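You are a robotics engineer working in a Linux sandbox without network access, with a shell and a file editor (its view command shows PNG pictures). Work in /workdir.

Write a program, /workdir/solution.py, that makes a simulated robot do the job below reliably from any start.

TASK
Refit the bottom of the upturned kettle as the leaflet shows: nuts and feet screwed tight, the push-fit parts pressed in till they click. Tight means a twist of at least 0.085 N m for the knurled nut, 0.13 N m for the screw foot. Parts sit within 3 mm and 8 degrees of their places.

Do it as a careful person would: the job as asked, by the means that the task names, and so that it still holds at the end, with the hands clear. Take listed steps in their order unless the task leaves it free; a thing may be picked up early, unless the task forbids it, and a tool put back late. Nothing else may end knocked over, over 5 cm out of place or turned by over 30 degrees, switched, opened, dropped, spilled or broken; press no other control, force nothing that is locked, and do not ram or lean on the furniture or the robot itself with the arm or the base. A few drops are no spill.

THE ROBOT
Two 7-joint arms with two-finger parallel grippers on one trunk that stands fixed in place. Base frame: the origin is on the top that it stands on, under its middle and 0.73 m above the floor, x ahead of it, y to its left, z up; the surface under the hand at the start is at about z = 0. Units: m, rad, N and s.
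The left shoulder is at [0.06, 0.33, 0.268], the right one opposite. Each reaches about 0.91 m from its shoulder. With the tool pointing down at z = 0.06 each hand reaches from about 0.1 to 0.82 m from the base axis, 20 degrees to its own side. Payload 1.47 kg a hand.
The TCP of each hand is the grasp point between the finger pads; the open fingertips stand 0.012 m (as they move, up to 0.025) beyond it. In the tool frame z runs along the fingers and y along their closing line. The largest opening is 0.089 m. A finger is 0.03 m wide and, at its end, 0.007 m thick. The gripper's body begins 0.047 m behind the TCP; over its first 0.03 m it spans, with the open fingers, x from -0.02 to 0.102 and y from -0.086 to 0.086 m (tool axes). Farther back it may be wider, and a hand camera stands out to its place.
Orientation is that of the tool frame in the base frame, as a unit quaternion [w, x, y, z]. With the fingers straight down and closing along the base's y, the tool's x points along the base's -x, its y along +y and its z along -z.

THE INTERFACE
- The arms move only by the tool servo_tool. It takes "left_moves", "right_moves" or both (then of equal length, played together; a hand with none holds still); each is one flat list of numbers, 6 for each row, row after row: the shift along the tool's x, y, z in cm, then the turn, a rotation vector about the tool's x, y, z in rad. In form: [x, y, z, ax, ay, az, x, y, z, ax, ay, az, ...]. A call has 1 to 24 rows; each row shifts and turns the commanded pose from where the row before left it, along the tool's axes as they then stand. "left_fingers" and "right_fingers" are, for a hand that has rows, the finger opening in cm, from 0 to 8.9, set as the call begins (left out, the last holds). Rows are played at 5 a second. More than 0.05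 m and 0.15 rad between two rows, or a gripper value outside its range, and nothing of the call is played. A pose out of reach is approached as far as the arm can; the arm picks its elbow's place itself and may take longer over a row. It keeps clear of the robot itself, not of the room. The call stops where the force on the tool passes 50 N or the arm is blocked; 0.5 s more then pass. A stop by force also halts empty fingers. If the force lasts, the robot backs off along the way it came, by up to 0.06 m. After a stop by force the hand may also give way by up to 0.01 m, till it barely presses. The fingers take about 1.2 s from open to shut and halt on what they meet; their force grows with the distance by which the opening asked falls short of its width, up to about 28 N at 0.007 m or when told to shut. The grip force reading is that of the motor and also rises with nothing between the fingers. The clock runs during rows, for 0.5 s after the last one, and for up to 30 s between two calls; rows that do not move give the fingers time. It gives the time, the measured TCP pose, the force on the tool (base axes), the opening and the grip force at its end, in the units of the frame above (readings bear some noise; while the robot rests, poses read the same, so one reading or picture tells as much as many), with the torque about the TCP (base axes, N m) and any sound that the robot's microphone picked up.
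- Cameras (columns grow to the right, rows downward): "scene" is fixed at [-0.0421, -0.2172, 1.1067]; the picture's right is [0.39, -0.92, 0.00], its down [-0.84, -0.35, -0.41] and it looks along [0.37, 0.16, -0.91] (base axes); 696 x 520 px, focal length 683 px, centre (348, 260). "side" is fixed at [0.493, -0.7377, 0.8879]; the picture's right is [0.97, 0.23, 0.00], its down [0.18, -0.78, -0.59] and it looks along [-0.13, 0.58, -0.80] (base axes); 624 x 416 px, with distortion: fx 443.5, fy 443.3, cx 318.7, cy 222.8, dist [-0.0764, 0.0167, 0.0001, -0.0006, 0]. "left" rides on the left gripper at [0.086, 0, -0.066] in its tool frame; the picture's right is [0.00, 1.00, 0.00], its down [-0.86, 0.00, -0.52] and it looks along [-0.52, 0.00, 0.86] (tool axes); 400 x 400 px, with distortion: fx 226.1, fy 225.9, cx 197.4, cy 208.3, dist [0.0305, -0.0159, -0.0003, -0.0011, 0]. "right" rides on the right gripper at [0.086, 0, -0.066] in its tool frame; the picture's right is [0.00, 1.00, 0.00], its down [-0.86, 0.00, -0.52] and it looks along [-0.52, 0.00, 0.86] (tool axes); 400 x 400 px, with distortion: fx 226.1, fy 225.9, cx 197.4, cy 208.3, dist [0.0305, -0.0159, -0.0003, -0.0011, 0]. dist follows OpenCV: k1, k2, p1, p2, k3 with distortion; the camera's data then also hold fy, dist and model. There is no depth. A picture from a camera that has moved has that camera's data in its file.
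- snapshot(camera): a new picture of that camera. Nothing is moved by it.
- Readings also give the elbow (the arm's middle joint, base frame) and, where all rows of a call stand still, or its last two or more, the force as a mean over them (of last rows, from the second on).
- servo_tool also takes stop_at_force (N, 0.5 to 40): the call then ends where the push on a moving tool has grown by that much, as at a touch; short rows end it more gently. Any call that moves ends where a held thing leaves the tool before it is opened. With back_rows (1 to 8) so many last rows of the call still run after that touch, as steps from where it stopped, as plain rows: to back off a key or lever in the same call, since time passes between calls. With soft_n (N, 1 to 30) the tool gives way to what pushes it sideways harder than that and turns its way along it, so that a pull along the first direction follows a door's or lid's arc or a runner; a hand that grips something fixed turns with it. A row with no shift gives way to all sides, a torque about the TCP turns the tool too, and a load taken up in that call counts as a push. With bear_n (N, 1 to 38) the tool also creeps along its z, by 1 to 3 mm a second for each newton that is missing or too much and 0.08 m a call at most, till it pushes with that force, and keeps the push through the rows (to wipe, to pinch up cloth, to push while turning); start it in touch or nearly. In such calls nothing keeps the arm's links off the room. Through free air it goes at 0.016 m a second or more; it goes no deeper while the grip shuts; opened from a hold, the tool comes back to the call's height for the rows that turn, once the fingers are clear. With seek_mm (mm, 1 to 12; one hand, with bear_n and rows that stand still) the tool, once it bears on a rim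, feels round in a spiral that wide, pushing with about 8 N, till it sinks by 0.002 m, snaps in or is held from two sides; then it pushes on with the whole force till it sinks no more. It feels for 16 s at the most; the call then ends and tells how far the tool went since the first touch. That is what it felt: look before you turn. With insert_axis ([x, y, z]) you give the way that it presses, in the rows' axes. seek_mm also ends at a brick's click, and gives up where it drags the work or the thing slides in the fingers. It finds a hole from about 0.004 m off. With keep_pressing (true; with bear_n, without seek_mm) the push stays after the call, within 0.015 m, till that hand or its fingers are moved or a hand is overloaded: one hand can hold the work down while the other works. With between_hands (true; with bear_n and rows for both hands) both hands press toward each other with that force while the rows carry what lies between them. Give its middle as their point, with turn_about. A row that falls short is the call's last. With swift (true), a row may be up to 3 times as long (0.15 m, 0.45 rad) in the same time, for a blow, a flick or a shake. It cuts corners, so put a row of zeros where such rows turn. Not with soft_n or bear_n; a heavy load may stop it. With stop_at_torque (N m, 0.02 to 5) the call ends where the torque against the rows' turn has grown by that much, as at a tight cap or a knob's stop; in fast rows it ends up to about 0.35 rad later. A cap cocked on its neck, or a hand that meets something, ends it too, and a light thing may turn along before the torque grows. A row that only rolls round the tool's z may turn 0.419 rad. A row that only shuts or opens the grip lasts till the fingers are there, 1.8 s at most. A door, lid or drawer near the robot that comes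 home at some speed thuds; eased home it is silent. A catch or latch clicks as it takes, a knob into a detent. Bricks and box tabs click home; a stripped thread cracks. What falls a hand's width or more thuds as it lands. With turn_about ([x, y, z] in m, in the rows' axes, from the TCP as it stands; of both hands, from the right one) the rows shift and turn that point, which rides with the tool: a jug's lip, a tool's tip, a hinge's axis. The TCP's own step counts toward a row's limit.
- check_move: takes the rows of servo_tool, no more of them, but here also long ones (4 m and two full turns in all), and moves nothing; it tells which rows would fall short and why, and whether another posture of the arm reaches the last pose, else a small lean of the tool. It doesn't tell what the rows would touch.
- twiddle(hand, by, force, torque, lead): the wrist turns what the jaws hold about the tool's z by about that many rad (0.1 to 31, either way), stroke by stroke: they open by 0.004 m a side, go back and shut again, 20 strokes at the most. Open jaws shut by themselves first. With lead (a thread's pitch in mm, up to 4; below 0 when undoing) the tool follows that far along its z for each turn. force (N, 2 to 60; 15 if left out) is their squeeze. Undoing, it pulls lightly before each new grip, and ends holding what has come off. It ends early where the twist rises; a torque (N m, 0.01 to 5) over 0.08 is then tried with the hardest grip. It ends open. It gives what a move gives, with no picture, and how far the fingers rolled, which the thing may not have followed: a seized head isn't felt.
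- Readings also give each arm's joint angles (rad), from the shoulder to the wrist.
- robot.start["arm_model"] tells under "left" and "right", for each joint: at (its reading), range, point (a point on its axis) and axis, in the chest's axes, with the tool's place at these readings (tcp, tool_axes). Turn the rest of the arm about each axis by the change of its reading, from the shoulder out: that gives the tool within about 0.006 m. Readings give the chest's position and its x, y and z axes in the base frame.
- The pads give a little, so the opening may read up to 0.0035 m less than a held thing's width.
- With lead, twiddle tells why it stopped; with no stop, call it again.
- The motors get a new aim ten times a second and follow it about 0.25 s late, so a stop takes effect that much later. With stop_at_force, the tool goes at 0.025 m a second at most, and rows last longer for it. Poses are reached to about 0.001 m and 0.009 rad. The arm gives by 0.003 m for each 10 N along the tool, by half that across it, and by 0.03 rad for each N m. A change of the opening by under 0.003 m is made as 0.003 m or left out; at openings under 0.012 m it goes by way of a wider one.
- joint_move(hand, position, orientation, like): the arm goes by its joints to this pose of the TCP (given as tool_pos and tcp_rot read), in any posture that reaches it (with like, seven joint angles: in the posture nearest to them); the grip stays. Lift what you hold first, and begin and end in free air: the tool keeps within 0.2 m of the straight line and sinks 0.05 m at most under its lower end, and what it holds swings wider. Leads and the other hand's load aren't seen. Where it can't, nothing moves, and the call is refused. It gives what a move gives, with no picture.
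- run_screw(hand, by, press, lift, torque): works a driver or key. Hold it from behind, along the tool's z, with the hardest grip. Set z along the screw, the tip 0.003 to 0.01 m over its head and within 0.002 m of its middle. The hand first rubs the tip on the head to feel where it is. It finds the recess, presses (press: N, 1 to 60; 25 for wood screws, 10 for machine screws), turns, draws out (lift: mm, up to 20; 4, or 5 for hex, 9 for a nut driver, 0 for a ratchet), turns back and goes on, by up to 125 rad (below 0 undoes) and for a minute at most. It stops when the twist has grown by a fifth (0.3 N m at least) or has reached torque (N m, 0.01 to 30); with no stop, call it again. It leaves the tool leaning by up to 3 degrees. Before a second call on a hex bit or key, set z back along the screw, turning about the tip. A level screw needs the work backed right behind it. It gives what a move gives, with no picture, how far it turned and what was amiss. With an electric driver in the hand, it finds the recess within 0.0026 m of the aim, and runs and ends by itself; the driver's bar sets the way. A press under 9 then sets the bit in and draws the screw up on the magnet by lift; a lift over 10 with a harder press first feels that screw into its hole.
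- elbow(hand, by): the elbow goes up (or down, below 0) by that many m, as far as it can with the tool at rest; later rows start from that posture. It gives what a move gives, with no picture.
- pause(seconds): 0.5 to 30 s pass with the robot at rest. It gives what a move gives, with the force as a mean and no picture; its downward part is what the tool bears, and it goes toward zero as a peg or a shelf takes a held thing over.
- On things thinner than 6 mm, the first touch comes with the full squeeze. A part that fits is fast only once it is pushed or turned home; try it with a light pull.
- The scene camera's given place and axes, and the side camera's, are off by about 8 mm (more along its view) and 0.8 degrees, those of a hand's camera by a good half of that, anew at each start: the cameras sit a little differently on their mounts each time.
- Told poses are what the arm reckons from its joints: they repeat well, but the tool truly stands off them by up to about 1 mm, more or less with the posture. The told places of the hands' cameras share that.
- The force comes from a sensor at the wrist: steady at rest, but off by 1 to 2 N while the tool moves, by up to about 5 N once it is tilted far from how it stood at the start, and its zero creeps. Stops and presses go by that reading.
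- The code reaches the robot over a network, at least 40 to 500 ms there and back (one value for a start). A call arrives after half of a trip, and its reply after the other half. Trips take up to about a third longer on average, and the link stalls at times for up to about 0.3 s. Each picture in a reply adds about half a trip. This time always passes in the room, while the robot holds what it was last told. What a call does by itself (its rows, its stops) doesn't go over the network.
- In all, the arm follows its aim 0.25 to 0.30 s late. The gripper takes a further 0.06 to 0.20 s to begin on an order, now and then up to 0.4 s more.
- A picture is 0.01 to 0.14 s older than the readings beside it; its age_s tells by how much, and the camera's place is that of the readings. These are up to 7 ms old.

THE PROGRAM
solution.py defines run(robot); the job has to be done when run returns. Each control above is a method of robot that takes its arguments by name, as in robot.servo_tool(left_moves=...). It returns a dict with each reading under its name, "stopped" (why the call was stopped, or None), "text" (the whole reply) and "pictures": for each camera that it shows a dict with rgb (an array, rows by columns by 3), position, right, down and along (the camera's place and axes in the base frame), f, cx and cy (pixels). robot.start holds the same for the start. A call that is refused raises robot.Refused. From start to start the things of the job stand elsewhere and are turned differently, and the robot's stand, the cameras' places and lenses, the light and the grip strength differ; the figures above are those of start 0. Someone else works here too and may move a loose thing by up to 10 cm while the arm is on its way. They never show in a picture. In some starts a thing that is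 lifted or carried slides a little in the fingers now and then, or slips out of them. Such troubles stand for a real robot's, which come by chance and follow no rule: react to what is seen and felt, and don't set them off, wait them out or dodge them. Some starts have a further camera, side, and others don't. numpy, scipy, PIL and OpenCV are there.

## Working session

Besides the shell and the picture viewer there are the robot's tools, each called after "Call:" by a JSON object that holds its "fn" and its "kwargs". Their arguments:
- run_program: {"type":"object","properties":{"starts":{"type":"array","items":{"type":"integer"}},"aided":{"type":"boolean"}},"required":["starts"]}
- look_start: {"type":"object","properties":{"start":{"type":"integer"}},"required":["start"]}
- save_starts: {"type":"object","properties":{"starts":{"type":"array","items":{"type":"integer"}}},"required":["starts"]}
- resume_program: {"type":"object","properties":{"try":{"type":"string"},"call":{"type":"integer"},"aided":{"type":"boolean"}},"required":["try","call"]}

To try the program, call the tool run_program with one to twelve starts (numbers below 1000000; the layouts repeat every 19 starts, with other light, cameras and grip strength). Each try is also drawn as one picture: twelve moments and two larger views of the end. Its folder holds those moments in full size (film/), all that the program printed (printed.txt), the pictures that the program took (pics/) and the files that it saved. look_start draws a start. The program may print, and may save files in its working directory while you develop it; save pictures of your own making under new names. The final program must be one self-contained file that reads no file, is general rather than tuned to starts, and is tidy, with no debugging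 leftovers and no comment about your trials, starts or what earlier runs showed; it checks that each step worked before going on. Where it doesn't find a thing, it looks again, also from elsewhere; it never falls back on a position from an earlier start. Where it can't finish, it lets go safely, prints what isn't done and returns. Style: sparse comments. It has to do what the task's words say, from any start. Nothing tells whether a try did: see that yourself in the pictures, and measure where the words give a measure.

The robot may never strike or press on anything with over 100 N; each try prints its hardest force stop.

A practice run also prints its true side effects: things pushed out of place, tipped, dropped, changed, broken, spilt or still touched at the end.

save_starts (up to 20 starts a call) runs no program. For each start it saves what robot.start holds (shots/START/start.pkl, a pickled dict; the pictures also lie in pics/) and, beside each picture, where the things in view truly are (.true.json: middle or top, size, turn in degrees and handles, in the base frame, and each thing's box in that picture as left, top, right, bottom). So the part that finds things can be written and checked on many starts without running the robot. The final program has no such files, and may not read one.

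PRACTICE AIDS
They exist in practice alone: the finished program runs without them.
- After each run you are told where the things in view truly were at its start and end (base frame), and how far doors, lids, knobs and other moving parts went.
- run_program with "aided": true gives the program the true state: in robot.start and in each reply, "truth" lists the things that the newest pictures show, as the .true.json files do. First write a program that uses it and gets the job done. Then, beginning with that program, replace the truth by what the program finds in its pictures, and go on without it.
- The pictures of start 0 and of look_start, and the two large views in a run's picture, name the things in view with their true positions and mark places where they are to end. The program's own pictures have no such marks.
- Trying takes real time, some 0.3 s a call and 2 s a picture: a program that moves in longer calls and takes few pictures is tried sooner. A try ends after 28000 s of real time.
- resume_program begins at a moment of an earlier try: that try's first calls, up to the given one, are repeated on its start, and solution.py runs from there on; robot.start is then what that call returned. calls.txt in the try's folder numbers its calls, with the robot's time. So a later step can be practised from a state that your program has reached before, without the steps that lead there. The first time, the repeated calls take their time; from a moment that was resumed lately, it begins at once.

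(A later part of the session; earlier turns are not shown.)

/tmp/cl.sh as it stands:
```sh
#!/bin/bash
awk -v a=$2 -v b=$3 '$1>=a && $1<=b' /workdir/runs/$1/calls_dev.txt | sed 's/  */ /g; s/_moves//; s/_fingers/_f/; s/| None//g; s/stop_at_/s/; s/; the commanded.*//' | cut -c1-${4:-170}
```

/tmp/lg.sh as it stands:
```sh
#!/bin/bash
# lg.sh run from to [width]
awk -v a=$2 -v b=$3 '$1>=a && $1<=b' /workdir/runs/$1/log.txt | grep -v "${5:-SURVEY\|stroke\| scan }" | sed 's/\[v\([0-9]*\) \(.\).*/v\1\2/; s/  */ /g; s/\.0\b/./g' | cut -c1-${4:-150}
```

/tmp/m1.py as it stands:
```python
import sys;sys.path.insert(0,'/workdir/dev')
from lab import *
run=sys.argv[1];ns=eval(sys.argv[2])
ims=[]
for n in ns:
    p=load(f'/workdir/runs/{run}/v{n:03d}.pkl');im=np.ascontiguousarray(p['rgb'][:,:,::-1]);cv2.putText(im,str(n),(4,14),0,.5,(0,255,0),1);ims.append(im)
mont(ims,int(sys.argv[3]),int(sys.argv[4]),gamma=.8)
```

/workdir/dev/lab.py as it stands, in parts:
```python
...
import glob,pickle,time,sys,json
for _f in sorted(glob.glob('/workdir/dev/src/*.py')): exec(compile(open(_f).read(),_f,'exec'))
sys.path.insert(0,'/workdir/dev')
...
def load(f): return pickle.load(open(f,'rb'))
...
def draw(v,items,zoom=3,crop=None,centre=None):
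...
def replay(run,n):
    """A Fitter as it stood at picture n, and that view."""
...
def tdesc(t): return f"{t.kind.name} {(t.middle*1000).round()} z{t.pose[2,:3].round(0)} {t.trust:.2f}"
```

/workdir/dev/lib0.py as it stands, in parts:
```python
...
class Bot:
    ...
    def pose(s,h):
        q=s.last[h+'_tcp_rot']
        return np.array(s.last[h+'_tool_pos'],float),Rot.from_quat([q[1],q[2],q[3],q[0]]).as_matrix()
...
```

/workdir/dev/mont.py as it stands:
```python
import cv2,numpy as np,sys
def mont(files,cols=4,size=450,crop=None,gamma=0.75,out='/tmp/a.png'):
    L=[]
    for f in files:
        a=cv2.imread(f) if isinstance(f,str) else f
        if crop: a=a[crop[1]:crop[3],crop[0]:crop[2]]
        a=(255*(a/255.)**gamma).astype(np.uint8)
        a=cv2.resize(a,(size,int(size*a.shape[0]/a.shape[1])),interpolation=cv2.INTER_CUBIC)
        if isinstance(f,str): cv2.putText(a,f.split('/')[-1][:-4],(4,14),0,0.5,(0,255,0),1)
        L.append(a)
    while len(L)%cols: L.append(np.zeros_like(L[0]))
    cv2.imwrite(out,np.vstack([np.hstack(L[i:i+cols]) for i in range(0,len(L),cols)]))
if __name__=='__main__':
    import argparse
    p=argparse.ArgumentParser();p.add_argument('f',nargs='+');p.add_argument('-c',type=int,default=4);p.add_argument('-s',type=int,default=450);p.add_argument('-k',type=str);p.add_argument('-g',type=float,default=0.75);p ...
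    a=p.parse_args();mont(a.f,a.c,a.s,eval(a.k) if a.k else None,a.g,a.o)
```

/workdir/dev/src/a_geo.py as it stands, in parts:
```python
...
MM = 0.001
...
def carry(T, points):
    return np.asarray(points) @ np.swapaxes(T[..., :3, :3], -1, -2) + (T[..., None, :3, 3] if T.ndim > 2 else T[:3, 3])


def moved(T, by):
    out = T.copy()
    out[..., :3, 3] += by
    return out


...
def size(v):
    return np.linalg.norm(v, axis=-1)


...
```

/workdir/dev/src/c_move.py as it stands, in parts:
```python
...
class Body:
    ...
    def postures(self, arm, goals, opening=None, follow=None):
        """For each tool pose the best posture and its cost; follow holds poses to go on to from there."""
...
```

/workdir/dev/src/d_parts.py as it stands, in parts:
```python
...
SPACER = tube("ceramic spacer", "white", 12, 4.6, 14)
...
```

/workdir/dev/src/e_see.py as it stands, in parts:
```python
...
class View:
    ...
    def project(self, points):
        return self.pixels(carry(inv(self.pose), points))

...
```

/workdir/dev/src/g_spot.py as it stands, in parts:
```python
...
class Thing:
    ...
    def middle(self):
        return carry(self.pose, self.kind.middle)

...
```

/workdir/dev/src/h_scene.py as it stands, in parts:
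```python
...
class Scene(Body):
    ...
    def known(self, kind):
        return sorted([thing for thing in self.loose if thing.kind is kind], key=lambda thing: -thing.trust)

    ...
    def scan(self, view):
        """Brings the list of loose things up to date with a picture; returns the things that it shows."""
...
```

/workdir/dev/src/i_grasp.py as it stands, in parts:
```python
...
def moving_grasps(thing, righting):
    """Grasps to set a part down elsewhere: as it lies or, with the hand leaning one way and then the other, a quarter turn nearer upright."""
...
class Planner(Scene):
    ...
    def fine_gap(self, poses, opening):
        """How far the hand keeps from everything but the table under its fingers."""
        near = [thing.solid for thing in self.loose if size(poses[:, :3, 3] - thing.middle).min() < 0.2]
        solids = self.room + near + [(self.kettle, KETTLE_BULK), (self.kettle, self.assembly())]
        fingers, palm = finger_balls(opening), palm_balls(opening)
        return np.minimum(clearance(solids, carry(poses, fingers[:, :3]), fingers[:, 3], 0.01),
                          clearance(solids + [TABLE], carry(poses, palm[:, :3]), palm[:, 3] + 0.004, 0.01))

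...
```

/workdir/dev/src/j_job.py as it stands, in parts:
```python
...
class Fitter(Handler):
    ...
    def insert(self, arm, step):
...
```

View /tmp/a.png

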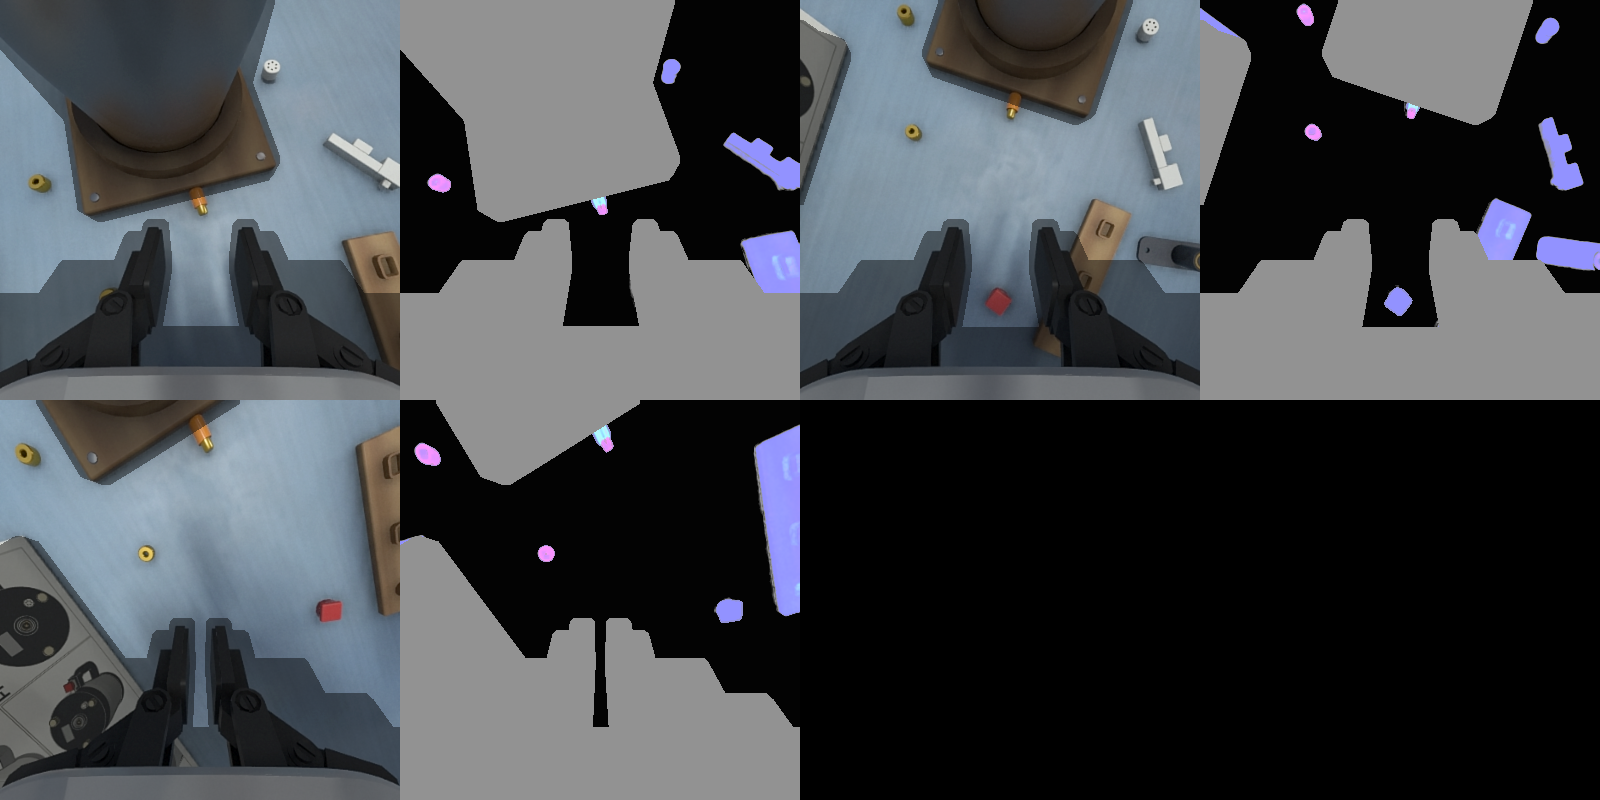

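```bash
cd /workdir; /tmp/lg.sh 034_start17 1225 1335 170 'SURVEY\|stroke\| scan ' | head -50; /tmp/cl.sh 034_start17 1285 1322 150
```

```text
 1237. 806 v089l
 1237. 806 kettle [ 406.54 -121.95] -91.37 0.69
 1237. 806 STEP coupler seal
 1237. 806 plan coupler seal left cost 2.23 1.66 lean 0 final [185.1 30.6 5.3] [0. 0. 1.]
 1244.6 811 v090l
 1244.6 811 decide 1 False [(1.29, 'coupler seal', [0., 0., 1.])]
 1244.6 811 plan coupler seal left cost 2.07 1.66 lean 0 final [185.9 30.9 5.3] [0. 0. 1.]
 1252.9 817 pick width 17.2 of 31. off [-0.14 -0.01 -0.43]
 1256.6 821 v091l
 1256.6 821 TROUBLE the fingers did not close on the coupler seal
 1256.6 821 STEP coupler seal
 1256.6 821 plan coupler seal left cost 2.09 1.66 lean 0 final [185.5 30.7 5.3] [0. 0. 1.]
 1260.1 824 v092l
 1260.1 824 decide 2 False [(1.31, 'coupler seal', [0., 0., 1.]), (0.73, 'coupler seal', [0., 1., 0.])]
 1260.1 824 plan coupler seal left cost 2.06 1.66 lean 0 final [186.2 30.7 5.3] [0. 0. 1.]
 1269.9 830 STOPPED stopped in row 1 (left hand): the held thing left the tool; the commanded pose is now the measured one
 1269.9 830 pick width 21.3 of 31. off [-0.66 -1.03 0.47]
 1271. 832 v093l
 1278. 837 v094l
 1278. 837 kettle [ 406.51 -121.81] -91.41 0.71
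 1281.3 840 v095l
 1281.3 840 kettle [ 406.3 -121.85] -91.46 0.73
 1281.3 840 in hand [-1.43 -0.27 -0. ] [ 0. -0.5 0. ] 0.5
 1287.2 845 over [-0.56 -0.19 29.7 ]
 1288.6 846 down [-0.46 -0.49 24.2 ] limit 25.3
 1298.2 855 v096l
 1298.2 855 kettle [ 406.42 -121.66] -91.47 0.65
 1305.8 861 top [ 0.58 -0.64 21.94]
 1315.5 870 top pressed 12.34 [-2.9 4.5 24.2]
 1318.1 873 TROUBLE the seal does not go down
 1319.1 874 STOPPED stopped in row 1 (left hand): the held thing left the tool; the commanded pose is now the measured one
 1320.2 875 STEP coupler seal
 1330.1 879 v097r
 1285.1 843 servo l p [ 406.9 -122.6 229.4] w 21.3 g 3.8 F [ 0.4 0.1 -0.2] M [0. 0.1 0.02] {'left': 2}  
 1286.1 844 servo l p [ 405.4 -122.8 230.2] w 21.3 g 4.4 F [0.1 0.3 0. ] M [-0.03 0.06 0.01] {'left': 2}  
 1287.2 845 pause l p [ 405.6 -122.7 230.2] w 21.3 g 3.5 F [0.1 0. 0.1] M [0.01 0.05 0.02] {'seconds': 0.5}  
 1288.6 846 servo l p [ 405.7 -123. 224.7] w 21.3 g 3.7 F [ 0.2 0.1 -0.5] M [0.04 0.12 0.01] {'sforce': 1.5, 'left': 11} | stopped in row 4 (left hand
 1290.0 847 servo l p [ 405.7 -123.1 224.6] w 24.8 g 1.8 F [ 0.6 0.1 -0.9] M [0. 0.11 0.01] {'left': 1, 'left_f': 2.4}  
 1291.5 848 servo l p [ 405.7 -122.2 224.5] w 28.7 g 3.4 F [-0.2 0.7 -0.8] M [0.04 0.13 0.01] {'left': 1, 'left_f': 2.8}  
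 1292.9 849 servo l p [ 405.7 -122.3 224.5] w 31.6 g 0.0 F [ 0.7 -0.3 -0.9] M [0.07 0.14 0.02] {'left': 1, 'left_f': 3.2}  
 1293.9 850 servo l p [ 405.7 -122.3 224.4] w 37.6 g 0.0 F [ 0.7 -0.3 -0.7] M [0.06 0.13 0.02] {'left': 1, 'left_f': 3.8}  
 1294.8 851 servo l p [ 405.4 -122. 242.4] w 37.6 g 0.2 F [ 0.5 -0.2 -0.3] M [0.05 0.11 0.02] {'left': 1}  
 1296.1 852 servo l p [ 405.5 -122.2 242.6] w 24.8 g 0.0 F [ 0.3 -0.3 -0.4] M [0.06 0.08 0.01] {'left': 1, 'left_f': 2.45}  
 1297.0 853 joint l p [ 406.1 -122.3 258.3] w 24.8 g 0.1 F [ 0.3 -0.1 -0.3] M [0.03 0.09 0.01] {}  
 1298.2 854 pause l p [ 406.2 -122.4 258.2] w 24.8 g 0.0 F [ 0.2 -0.4 -0.3] M [0.08 0.07 0.01] {'seconds': 0.5}  
 1299.7 856 servo l p [ 406.6 -121.1 239.1] w 24.8 g 0.0 F [ 0.5 -0.2 0.1] M [0.05 0.11 0.01] {'left': 2}  
 1300.8 857 servo l p [ 405.9 -121.8 239.1] w 24.8 g 0.1 F [0.6 0. 0.2] M [0.02 0.12 0.02] {'left': 2}  
 1301.8 858 servo l p [ 406.6 -121.2 239.2] w 24.8 g 0.0 F [ 0.4 0.3 -0.1] M [-0.02 0.11 0.01] {'left': 2}  
 1302.8 859 servo l p [ 407. -122.7 239.2] w 24.8 g 0.0 F [0.1 0.2 0.1] M [-0.02 0.05 0.01] {'left': 2}  
 1304.0 860 pause l p [ 407. -122.6 239.2] w 24.8 g 0.1 F [ 0.3 0.1 -0.1] M [0.01 0.09 0.02] {'seconds': 0.5}  
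 1305.8 861 servo l p [ 407. -122.3 229.9] w 24.8 g 0.0 F [0.3 0.4 0.8] M [-0.08 0.03 0.02] {'sforce': 3, 'left': 12} | stopped in row 6 (left hand): 
 1306.6 862 servo l p [ 406.1 -121.7 230.1] w 24.8 g 0.5 F [ 1.4 -0.4 3.4] M [-0.01 0.02 0.02] {'left': 1}  
 1307.5 863 servo l p [ 406.5 -121.8 228.7] w 24.8 g 0.7 F [0.2 1.9 7.8] M [0.02 0.1 0.02] {'left': 1}  
 1308.3 864 servo l p [ 406.8 -121.8 226.8] w 24.8 g 1.1 F [-0.1 2.3 9.8] M [0.08 0.14 0.02] {'left': 1}  
 1309.9 865 servo l p [ 407.9 -121.7 224.8] w 18.0 g 0.0 F [ 1.3 0.1 11. ] M [-0.02 0.04 0. ] {'left': 1}  
 1310.8 866 servo l p [ 407.5 -121.8 223.3] w 25.7 g 0.8 F [-0.2 2.8 14.5] M [0.07 0.12 0.02] {'left': 1}  
 1311.6 867 servo l p [ 407.3 -122. 220.2] w 25.7 g 1.1 F [ 0. 2.6 14.5] M [0.06 0.07 0.01] {'left': 1}  
 1313.2 868 servo l p [ 406.8 -121.8 219.8] w 27.5 g 4.8 F [-3.3 4.6 20.5] M [ 0.14 0.29 -0.03] {'left': 1}  
 1314.7 869 servo l p [ 406.1 -122. 220.4] w 22.8 g 5.0 F [-4.1 5.7 23.1] M [0.17 0.29 0.03] {'left': 1}  
 1315.5 870 servo l p [ 405.9 -121.9 220.3] w 22.8 g 5.4 F [-2.6 4.6 24.1] M [0.19 0.27 0.01] {'left': 1}  
 1316.4 871 servo l p [ 406.2 -122. 220.5] w 22.4 g 3.7 F [ 0.2 0.6 11.4] M [0.02 0.2 0.02] {'left': 1}  
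 1317.2 872 servo l p [ 406.6 -122. 220.9] w 21.3 g 1.8 F [ 0.7 -0.6 6.6] M [0. 0.14 0.03] {'left': 1}  
 1318.1 873 servo l p [ 406.8 -122. 220.8] w 20.7 g 0.5 F [ 2. -0.9 2.4] M [-0.03 0.07 0.02] {'left': 1}  
 1319.1 874 servo l p [ 406. -121.3 238.3] w 20.4 g 0.2 F [ 0.2 0.3 -0.3] M [-0.03 0.07 0.01] {'left': 1} | stopped in row 1 (left hand): the held thi
 1320.2 875 servo l p [ 405.9 -121. 258.2] w 24.5 g 0.1 F [ 0.3 0.1 -0.4] M [0. 0.07 0.01] {'left': 2}  
```

```bash
cd /workdir; for r in 033_start0 033_start1 033_start6 034_start3 034_start14 034_start17; do echo == $r; awk '/STEP coupler/{f=1} /STEP switch arm/{f=0} f' runs/$r/log.txt | grep 'in hand\| down\|top\|pick\|\[v' | sed 's/\[v\([0-9]*\) \(.\).*/v\1\2/; s/  */ /g' | cut -d' ' -f4- | cut -c1-60 | head -14 | tr '\n' '|'; echo; done; ls runs/034_start17 | grep -v pkl; /tmp/cl.sh 034_start17 1248 1255 150
```

```text
== 033_start0
v091r|v092r|v093r|v094r|v095r|v096r|v097r|v098r|v099r|v100r|v101r|v102r|v103r|v104r|
== 033_start1
v132r|pick width 21.1 of 31.0 off [ 0.32 -0. -0.33]|v133r|v134r|v135r|in hand [-0.32 -0.71 -0. ] [ 0. -1.2 -0. ] 0.46|down [ 0.17 0.23 25.8 ] limit 25.3|v136r|top [-0.06 0.14 20.34]|top pressed -2.46 [-3.1 -1.7 21.1]|v137r|
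== 033_start6
v102l|STOPPED stopped in row 1 (left hand): the held thing left th|pick width 22.0 of 31.0 off [ 0.06 -0.44 -0.28]|v103l|v104l|v105l|pick width 21.2 of 31.0 off [-0.8 -0.45 0.07]|v106l|v107l|v108l|in hand [-1.28 0.05 0. ] [ 0. -0.8 -0. ] 0.46|down [ 0.38 -0.22 25.1 ] limit 25.3|v109l|top [ 0.64 0.05 21.74]|
== 034_start3
v085r|pick width 21.6 of 31.0 off [ 0.12 -0.23 -0.13]|v086r|v087r|v088r|in hand [ 0.39 -0.39 0. ] [-0. 2.2 0. ] 0.46|down [-0.09 -0.1 24.6 ] limit 25.3|v089r|top [ 1.000e-02 -3.000e-02 1.924e+01]|top pressed -0.86 [-3.4 -2.9 24.1]|STOPPED stopped in row 1 (right hand): the held thing left t|v090r|
== 034_start14
v083l|pick width 21.1 of 31.0 off [-0.24 0.09 -0.03]|v084l|v085l|v086l|in hand [ 0.32 -0.28 0. ] [-0. 2. -0.] 0.46|down [ 0.31 0.28 24.3 ] limit 25.3|v087l|top [-0.12 -0.32 21.14]|top pressed -1.36 [-2.4 4.7 25.1]|STOPPED stopped in row 1 (left hand): the held thing left th|v088l|
== 034_start17
v090l|pick width 17.2 of 31.0 off [-0.14 -0.01 -0.43]|v091l|v092l|STOPPED stopped in row 1 (left hand): the held thing left th|pick width 21.3 of 31.0 off [-0.66 -1.03 0.47]|v093l|v094l|v095l|in hand [-1.43 -0.27 -0. ] [ 0. -0.5 0. ] 0.5|down [-0.46 -0.49 24.2 ] limit 25.3|v096l|top [ 0.58 -0.64 21.94]|top pressed 12.34 [-2.9 4.5 24.2]|
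calls.txt
calls_dev.txt
film
film.png
log.txt
pics
printed.txt
solution.py
 1248.3 813 servo l p [186.1 31.1 29.1] w 43.2 g 0.1 F [0. 0.1 0. ] M [0.01 0.03 0.02] {'sforce': 5, 'left': 5}  
 1249.3 814 servo l p [186.1 30.9 29. ] w 43.2 g 0.1 F [ 0.3 0.4 -0.4] M [-0.04 0.08 0.01] {'left': 2}  
 1250.4 815 servo l p [185.8 30.8 27.9] w 43.2 g 0.0 F [0.3 0.2 0. ] M [-0.01 0.08 0.02] {'left': 2}  
 1251.5 816 servo l p [185.7 31.1 28.8] w 43.2 g 0.1 F [ 0.5 0. -0.1] M [0.02 0.1 0. ] {'left': 2}  
 1252.9 817 servo l p [185.8 30.9 29. ] w 17.2 g 10.4 F [ 0.5 -0.1 0.1] M [0.03 0.1 0.02] {'left': 1, 'left_f': 2.0}  
 1254.2 818 servo l p [185.8 30.9 29. ] w 43.2 g 0.1 F [ 0.7 0. -0.2] M [0.02 0.14 0.02] {'left': 1, 'left_f': 4.3}  
```

```bash
cd /workdir; cat > /tmp/z2.py <<'E'
import sys;sys.path.insert(0,'/workdir/dev')
from lab import *
# zoom on a point of the kettle: [(run,n)], point mm, crop, zoom, cols
ims=[];pt=np.array(eval(sys.argv[2]))*MM;crop=int(sys.argv[3]);zoom=int(sys.argv[4])
for run,n in eval(sys.argv[1]):
    b,v=replay(run,n);c=v.project(carry(b.kettle,pt))
    im=draw(v,[],zoom,crop,c).copy();cv2.putText(im,f'{run[4:]} {n}',(3,14),0,.5,(0,255,0),1);ims.append(im)
mont(ims,int(sys.argv[5]),crop*zoom,gamma=.8)
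E
python /tmp/z2.py "[('034_start17',95),('034_start17',96),('034_start14',86),('034_start14',87),('034_start14',88),('034_start3',89),('034_start3',90),('033_start1',136),('033_start6',109),('033_start6',110)]" "(0,0,40)" 100 3 5
```

```text
(no output)
```

View /tmp/a.png

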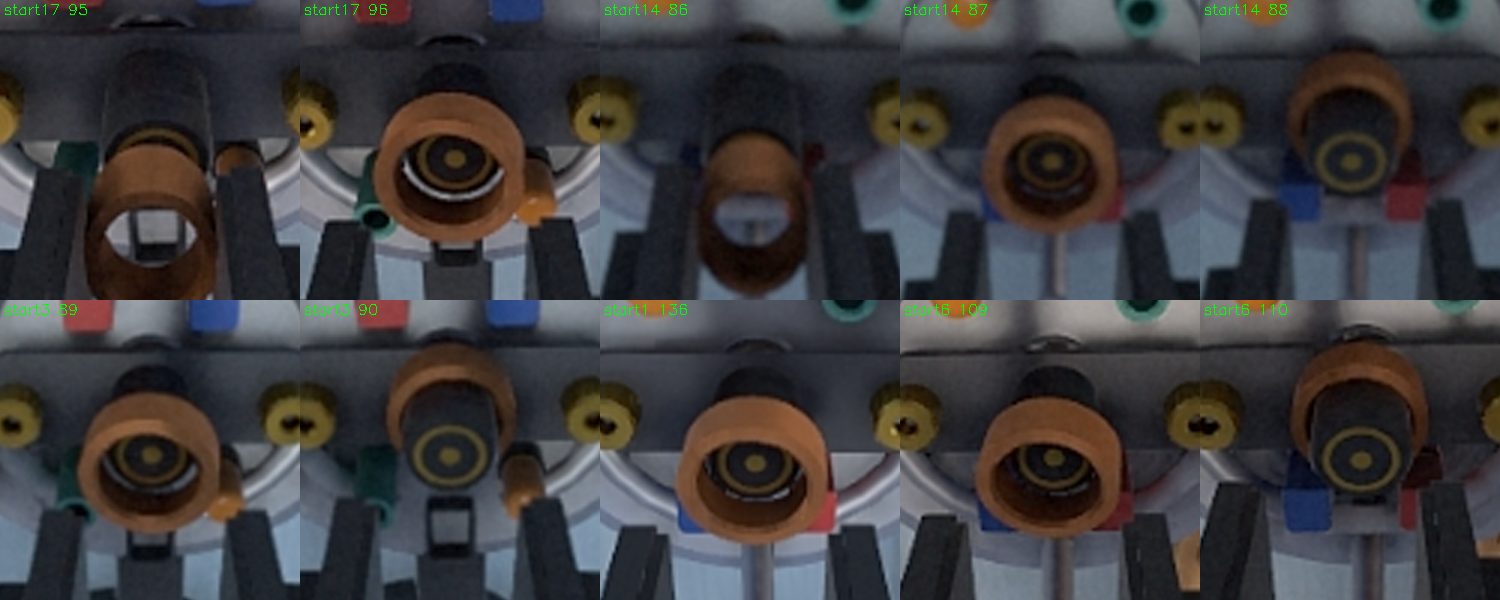

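```bash
cd /workdir; ls runs/034_start17/film; python - <<'E'
import cv2,glob
f=sorted(glob.glob('/workdir/runs/034_start17/film/*'));print([ (x[-22:],cv2.imread(x).shape) for x in f[-3:]])
E
```

```text
00_0s.png
01_54s.png
02_111s.png
03_191s.png
04_300s.png
05_416s.png
06_644s.png
07_834s.png
08_1025s.png
09_1264s.png
10_1484s.png
11_1751s.png
[('rt17/film/09_1264s.png', (400, 640, 3)), ('rt17/film/10_1484s.png', (400, 640, 3)), ('rt17/film/11_1751s.png', (400, 640, 3))]
```

```bash
cd /workdir; for r in 034_start14 034_start3 033_start6 033_start1; do t=$(grep ' top \[' runs/$r/log.txt | tail -1 | awk '{print $1}'); t=$(awk '/STEP coupler/{f=1} f&&/ top \[/{print $1; exit}' runs/$r/log.txt); echo == $r; /tmp/cl.sh $r $t $(echo "$t+13" | bc) 90 | cut -d' ' -f2,7- | sed 's/M \[.*//'; done; grep -n "seal" runs/034_start17/printed.txt | head; python - <<'E'
import sys;sys.path.insert(0,'/workdir/dev')
from lab import *
import glob
for f in sorted(glob.glob('/workdir/runs/034_start17/v*.pkl'))[95:]:
    t=[q for q in load(f)['truth'] or [] if 'seal' in q['name']]
    if t: print(f[-8:],t[0])
E
```

```text
== 034_start14
== 034_start3
== 033_start6
== 033_start1
1:Stopped: no coupler seal is to be seen
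3:Not done: coupler seal, switch arm, bottom cover, screw foot, screw foot, screw foot, switch paddle, vent cap
5: 1256.6  821 TROUBLE the fingers did not close on the coupler seal
6: 1318.1  873 TROUBLE the seal does not go down
v096.pkl {'name': 'coupler seal', 'centre': [0.406, -0.122, 0.201], 'size': [0.031, 0.031, 0.011], 'yaw': -47.0, 'tilt': 6, 'foot_top_z': [0.193, 0.208]}
v097.pkl {'name': 'coupler seal', 'centre': [0.407, -0.122, 0.19], 'size': [0.031, 0.031, 0.011], 'yaw': -47.0, 'tilt': 4, 'foot_top_z': [0.183, 0.197]}
v098.pkl {'name': 'coupler seal', 'centre': [0.407, -0.122, 0.19], 'size': [0.031, 0.031, 0.011], 'yaw': -47.0, 'tilt': 4, 'foot_top_z': [0.183, 0.197]}
v099.pkl {'name': 'coupler seal', 'centre': [0.407, -0.122, 0.19], 'size': [0.031, 0.031, 0.011], 'yaw': -47.0, 'tilt': 4, 'foot_top_z': [0.183, 0.197]}
v100.pkl {'name': 'coupler seal', 'centre': [0.407, -0.122, 0.19], 'size': [0.031, 0.031, 0.011], 'yaw': -47.0, 'tilt': 4, 'foot_top_z': [0.183, 0.197]}
v101.pkl {'name': 'coupler seal', 'centre': [0.407, -0.122, 0.19], 'size': [0.031, 0.031, 0.011], 'yaw': -47.0, 'tilt': 4, 'foot_top_z': [0.183, 0.197]}
v102.pkl {'name': 'coupler seal', 'centre': [0.407, -0.122, 0.19], 'size': [0.031, 0.031, 0.011], 'yaw': -47.0, 'tilt': 4, 'foot_top_z': [0.183, 0.197]}
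v103.pkl {'name': 'coupler seal', 'centre': [0.407, -0.122, 0.19], 'size': [0.031, 0.031, 0.011], 'yaw': -47.0, 'tilt': 4, 'foot_top_z': [0.183, 0.197]}
v104.pkl {'name': 'coupler seal', 'centre': [0.407, -0.122, 0.19], 'size': [0.031, 0.031, 0.011], 'yaw': -47.0, 'tilt': 4, 'foot_top_z': [0.183, 0.197]}
v105.pkl {'name': 'coupler seal', 'centre': [0.407, -0.122, 0.19], 'size': [0.031, 0.031, 0.011], 'yaw': -47.0, 'tilt': 4, 'foot_top_z': [0.183, 0.197]}
v106.pkl {'name': 'coupler seal', 'centre': [0.407, -0.122, 0.19], 'size': [0.031, 0.031, 0.011], 'yaw': -47.0, 'tilt': 4, 'foot_top_z': [0.183, 0.197]}
v107.pkl {'name': 'coupler seal', 'centre': [0.407, -0.122, 0.19], 'size': [0.031, 0.031, 0.011], 'yaw': -47.0, 'tilt': 4, 'foot_top_z': [0.183, 0.197]}
v108.pkl {'name': 'coupler seal', 'centre': [0.407, -0.122, 0.19], 'size': [0.031, 0.031, 0.011], 'yaw': -47.0, 'tilt': 4, 'foot_top_z': [0.183, 0.197]}
v109.pkl {'name': 'coupler seal', 'centre': [0.407, -0.122, 0.19], 'size': [0.031, 0.031, 0.011], 'yaw': -47.0, 'tilt': 4, 'foot_top_z': [0.183, 0.197]}
v110.pkl {'name': 'coupler seal', 'centre': [0.407, -0.122, 0.19], 'size': [0.031, 0.031, 0.011], 'yaw': -47.0, 'tilt': 4, 'foot_top_z': [0.183, 0.197]}
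v111.pkl {'name': 'coupler seal', 'centre': [0.407, -0.122, 0.19], 'size': [0.031, 0.031, 0.011], 'yaw': -47.0, 'tilt': 4, 'foot_top_z': [0.183, 0.197]}
v112.pkl {'name': 'coupler seal', 'centre': [0.407, -0.122, 0.19], 'size': [0.031, 0.031, 0.011], 'yaw': -47.0, 'tilt': 4, 'foot_top_z': [0.183, 0.197]}
v113.pkl {'name': 'coupler seal', 'centre': [0.407, -0.122, 0.19], 'size': [0.031, 0.031, 0.011], 'yaw': -47.0, 'tilt': 4, 'foot_top_z': [0.183, 0.197]}
v114.pkl {'name': 'coupler seal', 'centre': [0.407, -0.122, 0.19], 'size': [0.031, 0.031, 0.011], 'yaw': -47.0, 'tilt': 4, 'foot_top_z': [0.183, 0.197]}
v115.pkl {'name': 'coupler seal', 'centre': [0.407, -0.122, 0.19], 'size': [0.031, 0.031, 0.011], 'yaw': -47.0, 'tilt': 4, 'foot_top_z': [0.183, 0.197]}
v116.pkl {'name': 'coupler seal', 'centre': [0.407, -0.122, 0.19], 'size': [0.031, 0.031, 0.011], 'yaw': -47.0, 'tilt': 4, 'foot_top_z': [0.183, 0.197]}
v117.pkl {'name': 'coupler seal', 'centre': [0.407, -0.122, 0.19], 'size': [0.031, 0.031, 0.011], 'yaw': -47.0, 'tilt': 4, 'foot_top_z': [0.183, 0.197]}
v118.pkl {'name': 'coupler seal', 'centre': [0.407, -0.122, 0.19], 'size': [0.031, 0.031, 0.011], 'yaw': -47.0, 'tilt': 4, 'foot_top_z': [0.183, 0.197]}
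v119.pkl {'name': 'coupler seal', 'centre': [0.407, -0.122, 0.19], 'size': [0.031, 0.031, 0.011], 'yaw': -47.0, 'tilt': 4, 'foot_top_z': [0.183, 0.197]}
v120.pkl {'name': 'coupler seal', 'centre': [0.407, -0.122, 0.19], 'size': [0.031, 0.031, 0.011], 'yaw': -47.0, 'tilt': 4, 'foot_top_z': [0.183, 0.197]}
v121.pkl {'name': 'coupler seal', 'centre': [0.407, -0.122, 0.19], 'size': [0.031, 0.031, 0.011], 'yaw': -47.0, 'tilt': 4, 'foot_top_z': [0.183, 0.197]}
v122.pkl {'name': 'coupler seal', 'centre': [0.407, -0.122, 0.19], 'size': [0.031, 0.031, 0.011], 'yaw': -47.0, 'tilt': 4, 'foot_top_z': [0.183, 0.197]}
v123.pkl {'name': 'coupler seal', 'centre': [0.407, -0.122, 0.19], 'size': [0.031, 0.031, 0.011], 'yaw': -47.0, 'tilt': 4, 'foot_top_z': [0.183, 0.197]}
v124.pkl {'name': 'coupler seal', 'centre': [0.407, -0.122, 0.19], 'size': [0.031, 0.031, 0.011], 'yaw': -47.0, 'tilt': 4, 'foot_top_z': [0.183, 0.197]}
v125.pkl {'name': 'coupler seal', 'centre': [0.407, -0.122, 0.19], 'size': [0.031, 0.031, 0.011], 'yaw': -47.0, 'tilt': 4, 'foot_top_z': [0.183, 0.197]}
v126.pkl {'name': 'coupler seal', 'centre': [0.407, -0.122, 0.19], 'size': [0.031, 0.031, 0.011], 'yaw': -47.0, 'tilt': 4, 'foot_top_z': [0.183, 0.197]}
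v127.pkl {'name': 'coupler seal', 'centre': [0.407, -0.122, 0.19], 'size': [0.031, 0.031, 0.011], 'yaw': -47.0, 'tilt': 4, 'foot_top_z': [0.183, 0.197]}
v128.pkl {'name': 'coupler seal', 'centre': [0.407, -0.122, 0.19], 'size': [0.031, 0.031, 0.011], 'yaw': -47.0, 'tilt': 4, 'foot_top_z': [0.183, 0.197]}
v129.pkl {'name': 'coupler seal', 'centre': [0.407, -0.122, 0.19], 'size': [0.031, 0.031, 0.011], 'yaw': -47.0, 'tilt': 4, 'foot_top_z': [0.183, 0.197]}
v130.pkl {'name': 'coupler seal', 'centre': [0.407, -0.122, 0.19], 'size': [0.031, 0.031, 0.011], 'yaw': -47.0, 'tilt': 4, 'foot_top_z': [0.183, 0.197]}
v131.pkl {'name': 'coupler seal', 'centre': [0.407, -0.122, 0.19], 'size': [0.031, 0.031, 0.011], 'yaw': -47.0, 'tilt': 4, 'foot_top_z': [0.183, 0.197]}
v132.pkl {'name': 'coupler seal', 'centre': [0.407, -0.122, 0.19], 'size': [0.031, 0.031, 0.011], 'yaw': -47.0, 'tilt': 4, 'foot_top_z': [0.183, 0.197]}
v133.pkl {'name': 'coupler seal', 'centre': [0.407, -0.122, 0.19], 'size': [0.031, 0.031, 0.011], 'yaw': -47.0, 'tilt': 4, 'foot_top_z': [0.183, 0.197]}
v134.pkl {'name': 'coupler seal', 'centre': [0.407, -0.122, 0.19], 'size': [0.031, 0.031, 0.011], 'yaw': -47.0, 'tilt': 4, 'foot_top_z': [0.183, 0.197]}
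v135.pkl {'name': 'coupler seal', 'centre': [0.407, -0.122, 0.19], 'size': [0.031, 0.031, 0.011], 'yaw': -47.0, 'tilt': 4, 'foot_top_z': [0.183, 0.197]}
v136.pkl {'name': 'coupler seal', 'centre': [0.407, -0.122, 0.19], 'size': [0.031, 0.031, 0.011], 'yaw': -47.0, 'tilt': 4, 'foot_top_z': [0.183, 0.197]}
v137.pkl {'name': 'coupler seal', 'centre': [0.407, -0.122, 0.19], 'size': [0.031, 0.031, 0.011], 'yaw': -47.0, 'tilt': 4, 'foot_top_z': [0.183, 0.197]}
v138.pkl {'name': 'coupler seal', 'centre': [0.407, -0.122, 0.19], 'size': [0.031, 0.031, 0.011], 'yaw': -47.0, 'tilt': 4, 'foot_top_z': [0.183, 0.197]}
v139.pkl {'name': 'coupler seal', 'centre': [0.407, -0.122, 0.19], 'size': [0.031, 0.031, 0.011], 'yaw': -47.0, 'tilt': 4, 'foot_top_z': [0.183, 0.197]}
v140.pkl {'name': 'coupler seal', 'centre': [0.407, -0.122, 0.19], 'size': [0.031, 0.031, 0.011], 'yaw': -47.0, 'tilt': 4, 'foot_top_z': [0.183, 0.197]}
v141.pkl {'name': 'coupler seal', 'centre': [0.407, -0.122, 0.19], 'size': [0.031, 0.031, 0.011], 'yaw': -47.0, 'tilt': 4, 'foot_top_z': [0.183, 0.197]}
v142.pkl {'name': 'coupler seal', 'centre': [0.407, -0.122, 0.19], 'size': [0.031, 0.031, 0.011], 'yaw': -47.0, 'tilt': 4, 'foot_top_z': [0.183, 0.197]}
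v143.pkl {'name': 'coupler seal', 'centre': [0.407, -0.122, 0.19], 'size': [0.031, 0.031, 0.011], 'yaw': -47.0, 'tilt': 4, 'foot_top_z': [0.183, 0.197]}
v144.pkl {'name': 'coupler seal', 'centre': [0.407, -0.122, 0.19], 'size': [0.031, 0.031, 0.011], 'yaw': -47.0, 'tilt': 4, 'foot_top_z': [0.183, 0.197]}
v145.pkl {'name': 'coupler seal', 'centre': [0.407, -0.122, 0.19], 'size': [0.031, 0.031, 0.011], 'yaw': -47.0, 'tilt': 4, 'foot_top_z': [0.183, 0.197]}
v146.pkl {'name': 'coupler seal', 'centre': [0.407, -0.122, 0.19], 'size': [0.031, 0.031, 0.011], 'yaw': -47.0, 'tilt': 4, 'foot_top_z': [0.183, 0.197]}
v147.pkl {'name': 'coupler seal', 'centre': [0.407, -0.122, 0.19], 'size': [0.031, 0.031, 0.011], 'yaw': -47.0, 'tilt': 4, 'foot_top_z': [0.183, 0.197]}
v148.pkl {'name': 'coupler seal', 'centre': [0.407, -0.122, 0.19], 'size': [0.031, 0.031, 0.011], 'yaw': -47.0, 'tilt': 4, 'foot_top_z': [0.183, 0.197]}
v149.pkl {'name': 'coupler seal', 'centre': [0.407, -0.122, 0.19], 'size': [0.031, 0.031, 0.011], 'yaw': -47.0, 'tilt': 4, 'foot_top_z': [0.183, 0.197]}
v150.pkl {'name': 'coupler seal', 'centre': [0.407, -0.122, 0.19], 'size': [0.031, 0.031, 0.011], 'yaw': -47.0, 'tilt': 4, 'foot_top_z': [0.183, 0.197]}
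v151.pkl {'name': 'coupler seal', 'centre': [0.407, -0.122, 0.19], 'size': [0.031, 0.031, 0.011], 'yaw': -47.0, 'tilt': 4, 'foot_top_z': [0.183, 0.197]}
v152.pkl {'name': 'coupler seal', 'centre': [0.407, -0.122, 0.19], 'size': [0.031, 0.031, 0.011], 'yaw': -47.0, 'tilt': 4, 'foot_top_z': [0.183, 0.197]}
v153.pkl {'name': 'coupler seal', 'centre': [0.407, -0.122, 0.19], 'size': [0.031, 0.031, 0.011], 'yaw': -47.0, 'tilt': 4, 'foot_top_z': [0.183, 0.197]}
v154.pkl {'name': 'coupler seal', 'centre': [0.407, -0.122, 0.19], 'size': [0.031, 0.031, 0.011], 'yaw': -47.0, 'tilt': 4, 'foot_top_z': [0.183, 0.197]}
v155.pkl {'name': 'coupler seal', 'centre': [0.407, -0.122, 0.19], 'size': [0.031, 0.031, 0.011], 'yaw': -47.0, 'tilt': 4, 'foot_top_z': [0.183, 0.197]}
v156.pkl {'name': 'coupler seal', 'centre': [0.407, -0.122, 0.19], 'size': [0.031, 0.031, 0.011], 'yaw': -47.0, 'tilt': 4, 'foot_top_z': [0.183, 0.197]}
v157.pkl {'name': 'coupler seal', 'centre': [0.407, -0.122, 0.19], 'size': [0.031, 0.031, 0.011], 'yaw': -47.0, 'tilt': 4, 'foot_top_z': [0.183, 0.197]}
v158.pkl {'name': 'coupler seal', 'centre': [0.407, -0.122, 0.19], 'size': [0.031, 0.031, 0.011], 'yaw': -47.0, 'tilt': 4, 'foot_top_z': [0.183, 0.197]}
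v159.pkl {'name': 'coupler seal', 'centre': [0.407, -0.122, 0.19], 'size': [0.031, 0.031, 0.011], 'yaw': -47.0, 'tilt': 4, 'foot_top_z': [0.183, 0.197]}bash: bc: command not found
bash: bc: command not found
bash: bc: command not found
bash: bc: command not found
```

```bash
cd /workdir; for r in 034_start14 034_start3 033_start6 033_start1; do t=$(awk '/STEP coupler/{f=1} f&&/ top \[/{print $1; exit}' runs/$r/log.txt); echo == $r; awk -v a=$t '$1>=a && $1<=a+13' runs/$r/calls_dev.txt | sed 's/  */ /g; s/\[ /[/g; s/ M \[.*//; s/.*p \[[^ ]* [^ ]* *//; s/ *\] w/ w/' | tr '\n' '|'; echo; done
```

```text
== 034_start14
229.1 w 24.5 g 0.0 F [-1. 0. 0.8]|228.8 w 24.5 g 0.2 F [-0.2 -1.2 3.7]|228.2 w 24.7 g 0.5 F [-1.2 0.2 8.2]|225.7 w 25.2 g 1.5 F [-3. 2.6 11.2]|224.6 w 25.2 g 2.6 F [-3.4 2.9 14.3]|219. w 24.7 g 0.1 F [-0.6 0.4 10.5]|216.5 w 24.7 g 0.6 F [-1.2 1.2 11.9]|213. w 24.7 g 0.7 F [-1.7 1.5 12.2]|209.1 w 24.7 g 1.0 F [-1. 0.9 11.6]|206.9 w 24.7 g 1.5 F [-2. 3.8 14.9]|206.7 w 25.2 g 2.4 F [-3.6 4.5 20.2]|206.6 w 25.7 g 2.2 F [-3.6 5.3 22.9]|206.6 w 25.7 g 3.0 F [-3.1 4. 23.8]|
== 034_start3
227.2 w 24.4 g 0.0 F [0.3 -0.1 0.1]|226.8 w 24.4 g 0.6 F [-0.1 0.1 3.1]|225.6 w 24.4 g 0.3 F [-1.1 -0.3 7.2]|221.3 w 24.4 g 0.2 F [0.6 0.4 6. ]|218.7 w 24.4 g 0.2 F [-0.5 -0.7 6.5]|214.5 w 24.4 g 0.2 F [0.7 0.5 6.3]|211.3 w 24.4 g 0.1 F [-0.9 -0.1 6.8]|207.5 w 24.4 g 0.1 F [-0.1 0.3 6.6]|207.3 w 24.4 g 1.0 F [-2. -2.6 13.1]|207.2 w 25.2 g 1.6 F [-3.5 -3. 19.3]|207.1 w 25.2 g 2.9 F [-3.5 -3.6 22. ]|207.1 w 25.6 g 2.9 F [-3.3 -3. 24.2]|207.3 w 24.8 g 0.8 F [0.5 -0.3 9.4]|207.5 w 24.4 g 0.6 F [2.4 1.2 4.1]|207.3 w 24.4 g 0.7 F [1.1 0.3 1.2]|
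== 033_start6
231.7 w 24.9 g 0.1 F [-1.1 1.9 0.1]|230.3 w 24.9 g 0.5 F [-0.6 0.8 2.6]|230. w 24.9 g 0.1 F [-1.3 1.6 6.6]|226.4 w 24.9 g 0.4 F [0.2 -0.1 6.9]|223.7 w 25.2 g 0.6 F [-2.2 1.3 9.2]|220.6 w 24.9 g 0.1 F [-1. 0.5 8.9]|217.2 w 24.9 g 0.5 F [-1.3 1. 9.6]|214.1 w 25.2 g 0.3 F [-1.7 0.8 9.6]|210.5 w 25.2 g 0.8 F [-0.8 0.3 9. ]|207.9 w 25.2 g 0.6 F [-1.3 1. 11. ]|207.8 w 22.0 g 16.0 F [-4.4 2.4 17.3]|207.7 w 22.0 g 2.5 F [-5.1 2.4 19.6]|
== 033_start1
230.3 w 24.3 g 0.1 F [-0.8 -1.1 -0.4]|230.2 w 24.8 g 0.7 F [-0.9 -0.2 3.4]|227.9 w 24.8 g 1.0 F [-1. -1.1 5.1]|226.6 w 24.8 g 1.0 F [-2. -1.7 9.2]|224.7 w 24.8 g 1.6 F [-2.8 -2.3 12. ]|222. w 24.8 g 1.6 F [-1.8 -1. 12.4]|218.6 w 24.8 g 1.6 F [-2.5 -1.4 12.9]|214.9 w 24.3 g 0.8 F [-0.1 -0.7 11.3]|211.3 w 24.8 g 0.6 F [-1. -1.6 11.8]|207.9 w 24.3 g 0.6 F [-0.3 -0.7 11.8]|207.6 w 25.3 g 2.1 F [-2.7 -2.4 18.2]|
```

```bash
cd /workdir; /tmp/lg.sh 034_start18 150 400 150 'SURVEY\|stroke\| scan ' | tail -32; cat /tmp/p2.py | head -50
```

```text
 176.7 98 v025l
 176.7 98 put [160. -20. 7.] drop 0. lean 35 0.76
 184.4 103 plan ceramic spacer left cost 1.37 0.73 lean 0 final [160. -20. 7.] [0. 0. 1.]
 188.4 107 v026l
 188.4 107 decide 1 False [(1.37, 'ceramic spacer', [0., 0., 1.]), (1.26, 'ceramic spacer', [0., 0., 1.]), (0.99, 'ceramic spacer', [0., 1., 0.]), (0.
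 188.4 107 plan ceramic spacer left cost 1.24 0.73 lean 0 final [160.6 -19.7 7. ] [0. 0. 1.]
 193.9 110 pick width 11.2 of 12. off [ 0.33 0.27 -0.22]
 195.1 112 v027l
 201.8 117 v028l
 201.8 117 kettle [356.37 -70.4 ] -88.88 0.56
 205.3 120 v029l
 205.3 120 kettle [356.29 -70.4 ] -89.16 0.48
 205.3 120 in hand [-1.64 0.37 0. ] [-0. 2.6 -0. ] 0.51
 211.4 125 over [ 0.76 -0.31 27.6 ]
 214.4 126 down [ 0.36 -0.01 1.5 ] limit 11.8
 216.3 128 laid [0.26 0.09 1.4 ] 0
 221.7 134 v030l
 221.7 134 kettle [356.73 -70.28] -88.93 0.55
 221.7 134 STEP ceramic spacer
 229.3 138 v031r
 235.3 142 v032r
 235.3 142 TROUBLE no way to take the ceramic spacer
 235.3 142 STEP ceramic spacer
 235.3 142 TROUBLE no way to take the ceramic spacer
 235.3 142 STEP ceramic spacer
 235.3 142 TROUBLE no way to take the ceramic spacer
 235.3 142 STEP ceramic spacer
 235.3 142 TROUBLE no way to take the ceramic spacer
 235.3 142 STEP ceramic spacer
 235.3 142 TROUBLE no way to take the ceramic spacer
 235.3 142 STEP ceramic spacer
 235.3 142 TROUBLE no way to take the ceramic spacer
import sys;sys.path.insert(0,'/workdir/dev')
from lab import *
def setq(arm,q): arm.q=q;arm.pose=arm.tool(q[None])[0]
def mk(run):
    sc=scene_of(run)
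    class R: pass
    r=R();r.start=sc['start'];b=Fitter(r);b.kettle,b.leaflet,b.walls,b.room=sc['kettle'],sc['leaflet'],sc['walls'],sc['room'];b.plan_parking()
    L=load(f'/tmp/loose_{run}.pkl');b.loose=[Thing(KN[n],T,t) for n,T,t in L[:-1]];b.bare=L[-1]
    for a in b.arms: setq(a,a.parking)
    return b
def sim(run):
    b=mk(run);print('==',run,show(b.kettle))
    for step in STEPS:
        t0=time.time();out=[]
        try:
            thing=b.known(step.kind)[0];shifts=0
            others=[o.solid for o in b.loose if o is not thing and o.kind is not COVER]
            for _ in range(6):
                thing.shifts=shifts
                plan=b.plan_grasp(thing,step);arm,g=plan.arm,plan.tag
                out.append(f"{arm.name[0]} z{thing.pose[2,2]:.0f} c{plan.cost:.1f}/{g.cost:.1f} l{np.degrees(np.arccos(min(1,-plan.goal[2,2]))):.0f}")
                setq(b.other(arm),b.other(arm).parking);setq(arm,plan.posture)
                held=Thing(thing.kind,inv(g.pose),1);held.width=g.width;b.loose.remove(thing);arm.hold(held);arm.opening=g.width
                if g.lay is None: break
                shifts+=size(g.lay[2,:3]-thing.pose[2,:3])<.1
                p=b.plan_put(arm,step,g.lay);thing=p.tag
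                out.append(f"put c{p.cost:.1f} d{(p.goal@held.pose-thing.pose)[2,3]*1000:.1f}");setq(arm,p.posture)
                arm.hold(None);b.loose.append(thing)
            else: raise Trouble('loop')
            p=min(b.seat_plans([arm],step,Grasp(inv(held.pose),held.width)),key=lambda p:p.cost,default=None)
            if p is None: raise Trouble('no seat')
            way=b.route(arm,p.posture)
            if not len(way): pickle.dump((arm.name,arm.q,p.posture,arm.load,arm.opening,[(t.kind.name,t.pose) for t in b.loose]),open(f'/tmp/route_{run}.pkl','wb'))
            out.append(f'seat c{p.cost:.1f} legs {len(way)}');setq(arm,p.posture)
            if step.finish=='screw':
                q,ok=arm.solve(p.goal[None],p.posture[None]);setq(arm,q[0]);out.append('arc %s'%(b.free_arc(arm,p.goal,held.width+.006)/DEG).round());setq(arm,p.posture)
            arm.hold(None)
        except (Trouble,IndexError) as e:
            out.append('FAIL '+str(e))
            for a in b.arms:a.hold(None)
        b.fitted.append(step)
        if len(out)>6 or time.time()-t0>12 or 'FAIL' in str(out) or 'legs 0' in str(out) or (step.kind is NUT and 0): print(f'{step.kind.name:16s} {time.time()-t0:4.1f}s',' | '.join(out),flush=True)
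if __name__=='__main__':
    for run in RUNS[int(sys.argv[1])::int(sys.argv[2])]: sim(run)
```

```bash
cd /workdir; cat > /tmp/r1.py <<'E'
import sys;sys.path.insert(0,'/workdir/dev')
from lab import *
b,v=replay('034_start18',32)
b.scan(v)
print([tdesc(t) for t in b.loose if size(t.middle[:2])<.25])
t=b.known(SPACER)[0];print([q for q in v.truth if 'spacer' in q['name']])
gs=list(moving_grasps(t,False));print(len(gs))
goals=np.array([t.pose@g.pose for g in gs])
for op in .024,.019:
  gap=b.fine_gap(goals,op)
  print('free',(gap>.3*MM).sum(),np.sort(gap)[-8:]*1000)
  for i in np.argsort(-gap)[:6]:
    G=goals[i];print(' lean',round(np.degrees(np.arccos(-G[2,2]))),'z',G[:3,2].round(2),'x',G[:3,0].round(2),round(gap[i]*1000,1),[ (a.name,b.postures(a,[G],op)[1].round(1), b.postures(a,[moved(G,-G[:3,2]*.05)],op)[1].round(1)) for a in b.arms])
E
python /tmp/r1.py; python /tmp/m1.py 034_start18 "[22,23,31,32]" 4 380
```

```text
['coupler seal [ 150. -109.    5.] z[0. 0. 1.] 0.63', 'pilot light [220.  29.   6.] z[0. 1. 0.] 0.51']Traceback (most recent call last):
  File "/tmp/r1.py", line 6, in <module>
    t=b.known(SPACER)[0];print([q for q in v.truth if 'spacer' in q['name']])
      ~~~~~~~~~~~~~~~^^^
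IndexError: list index out of range
```

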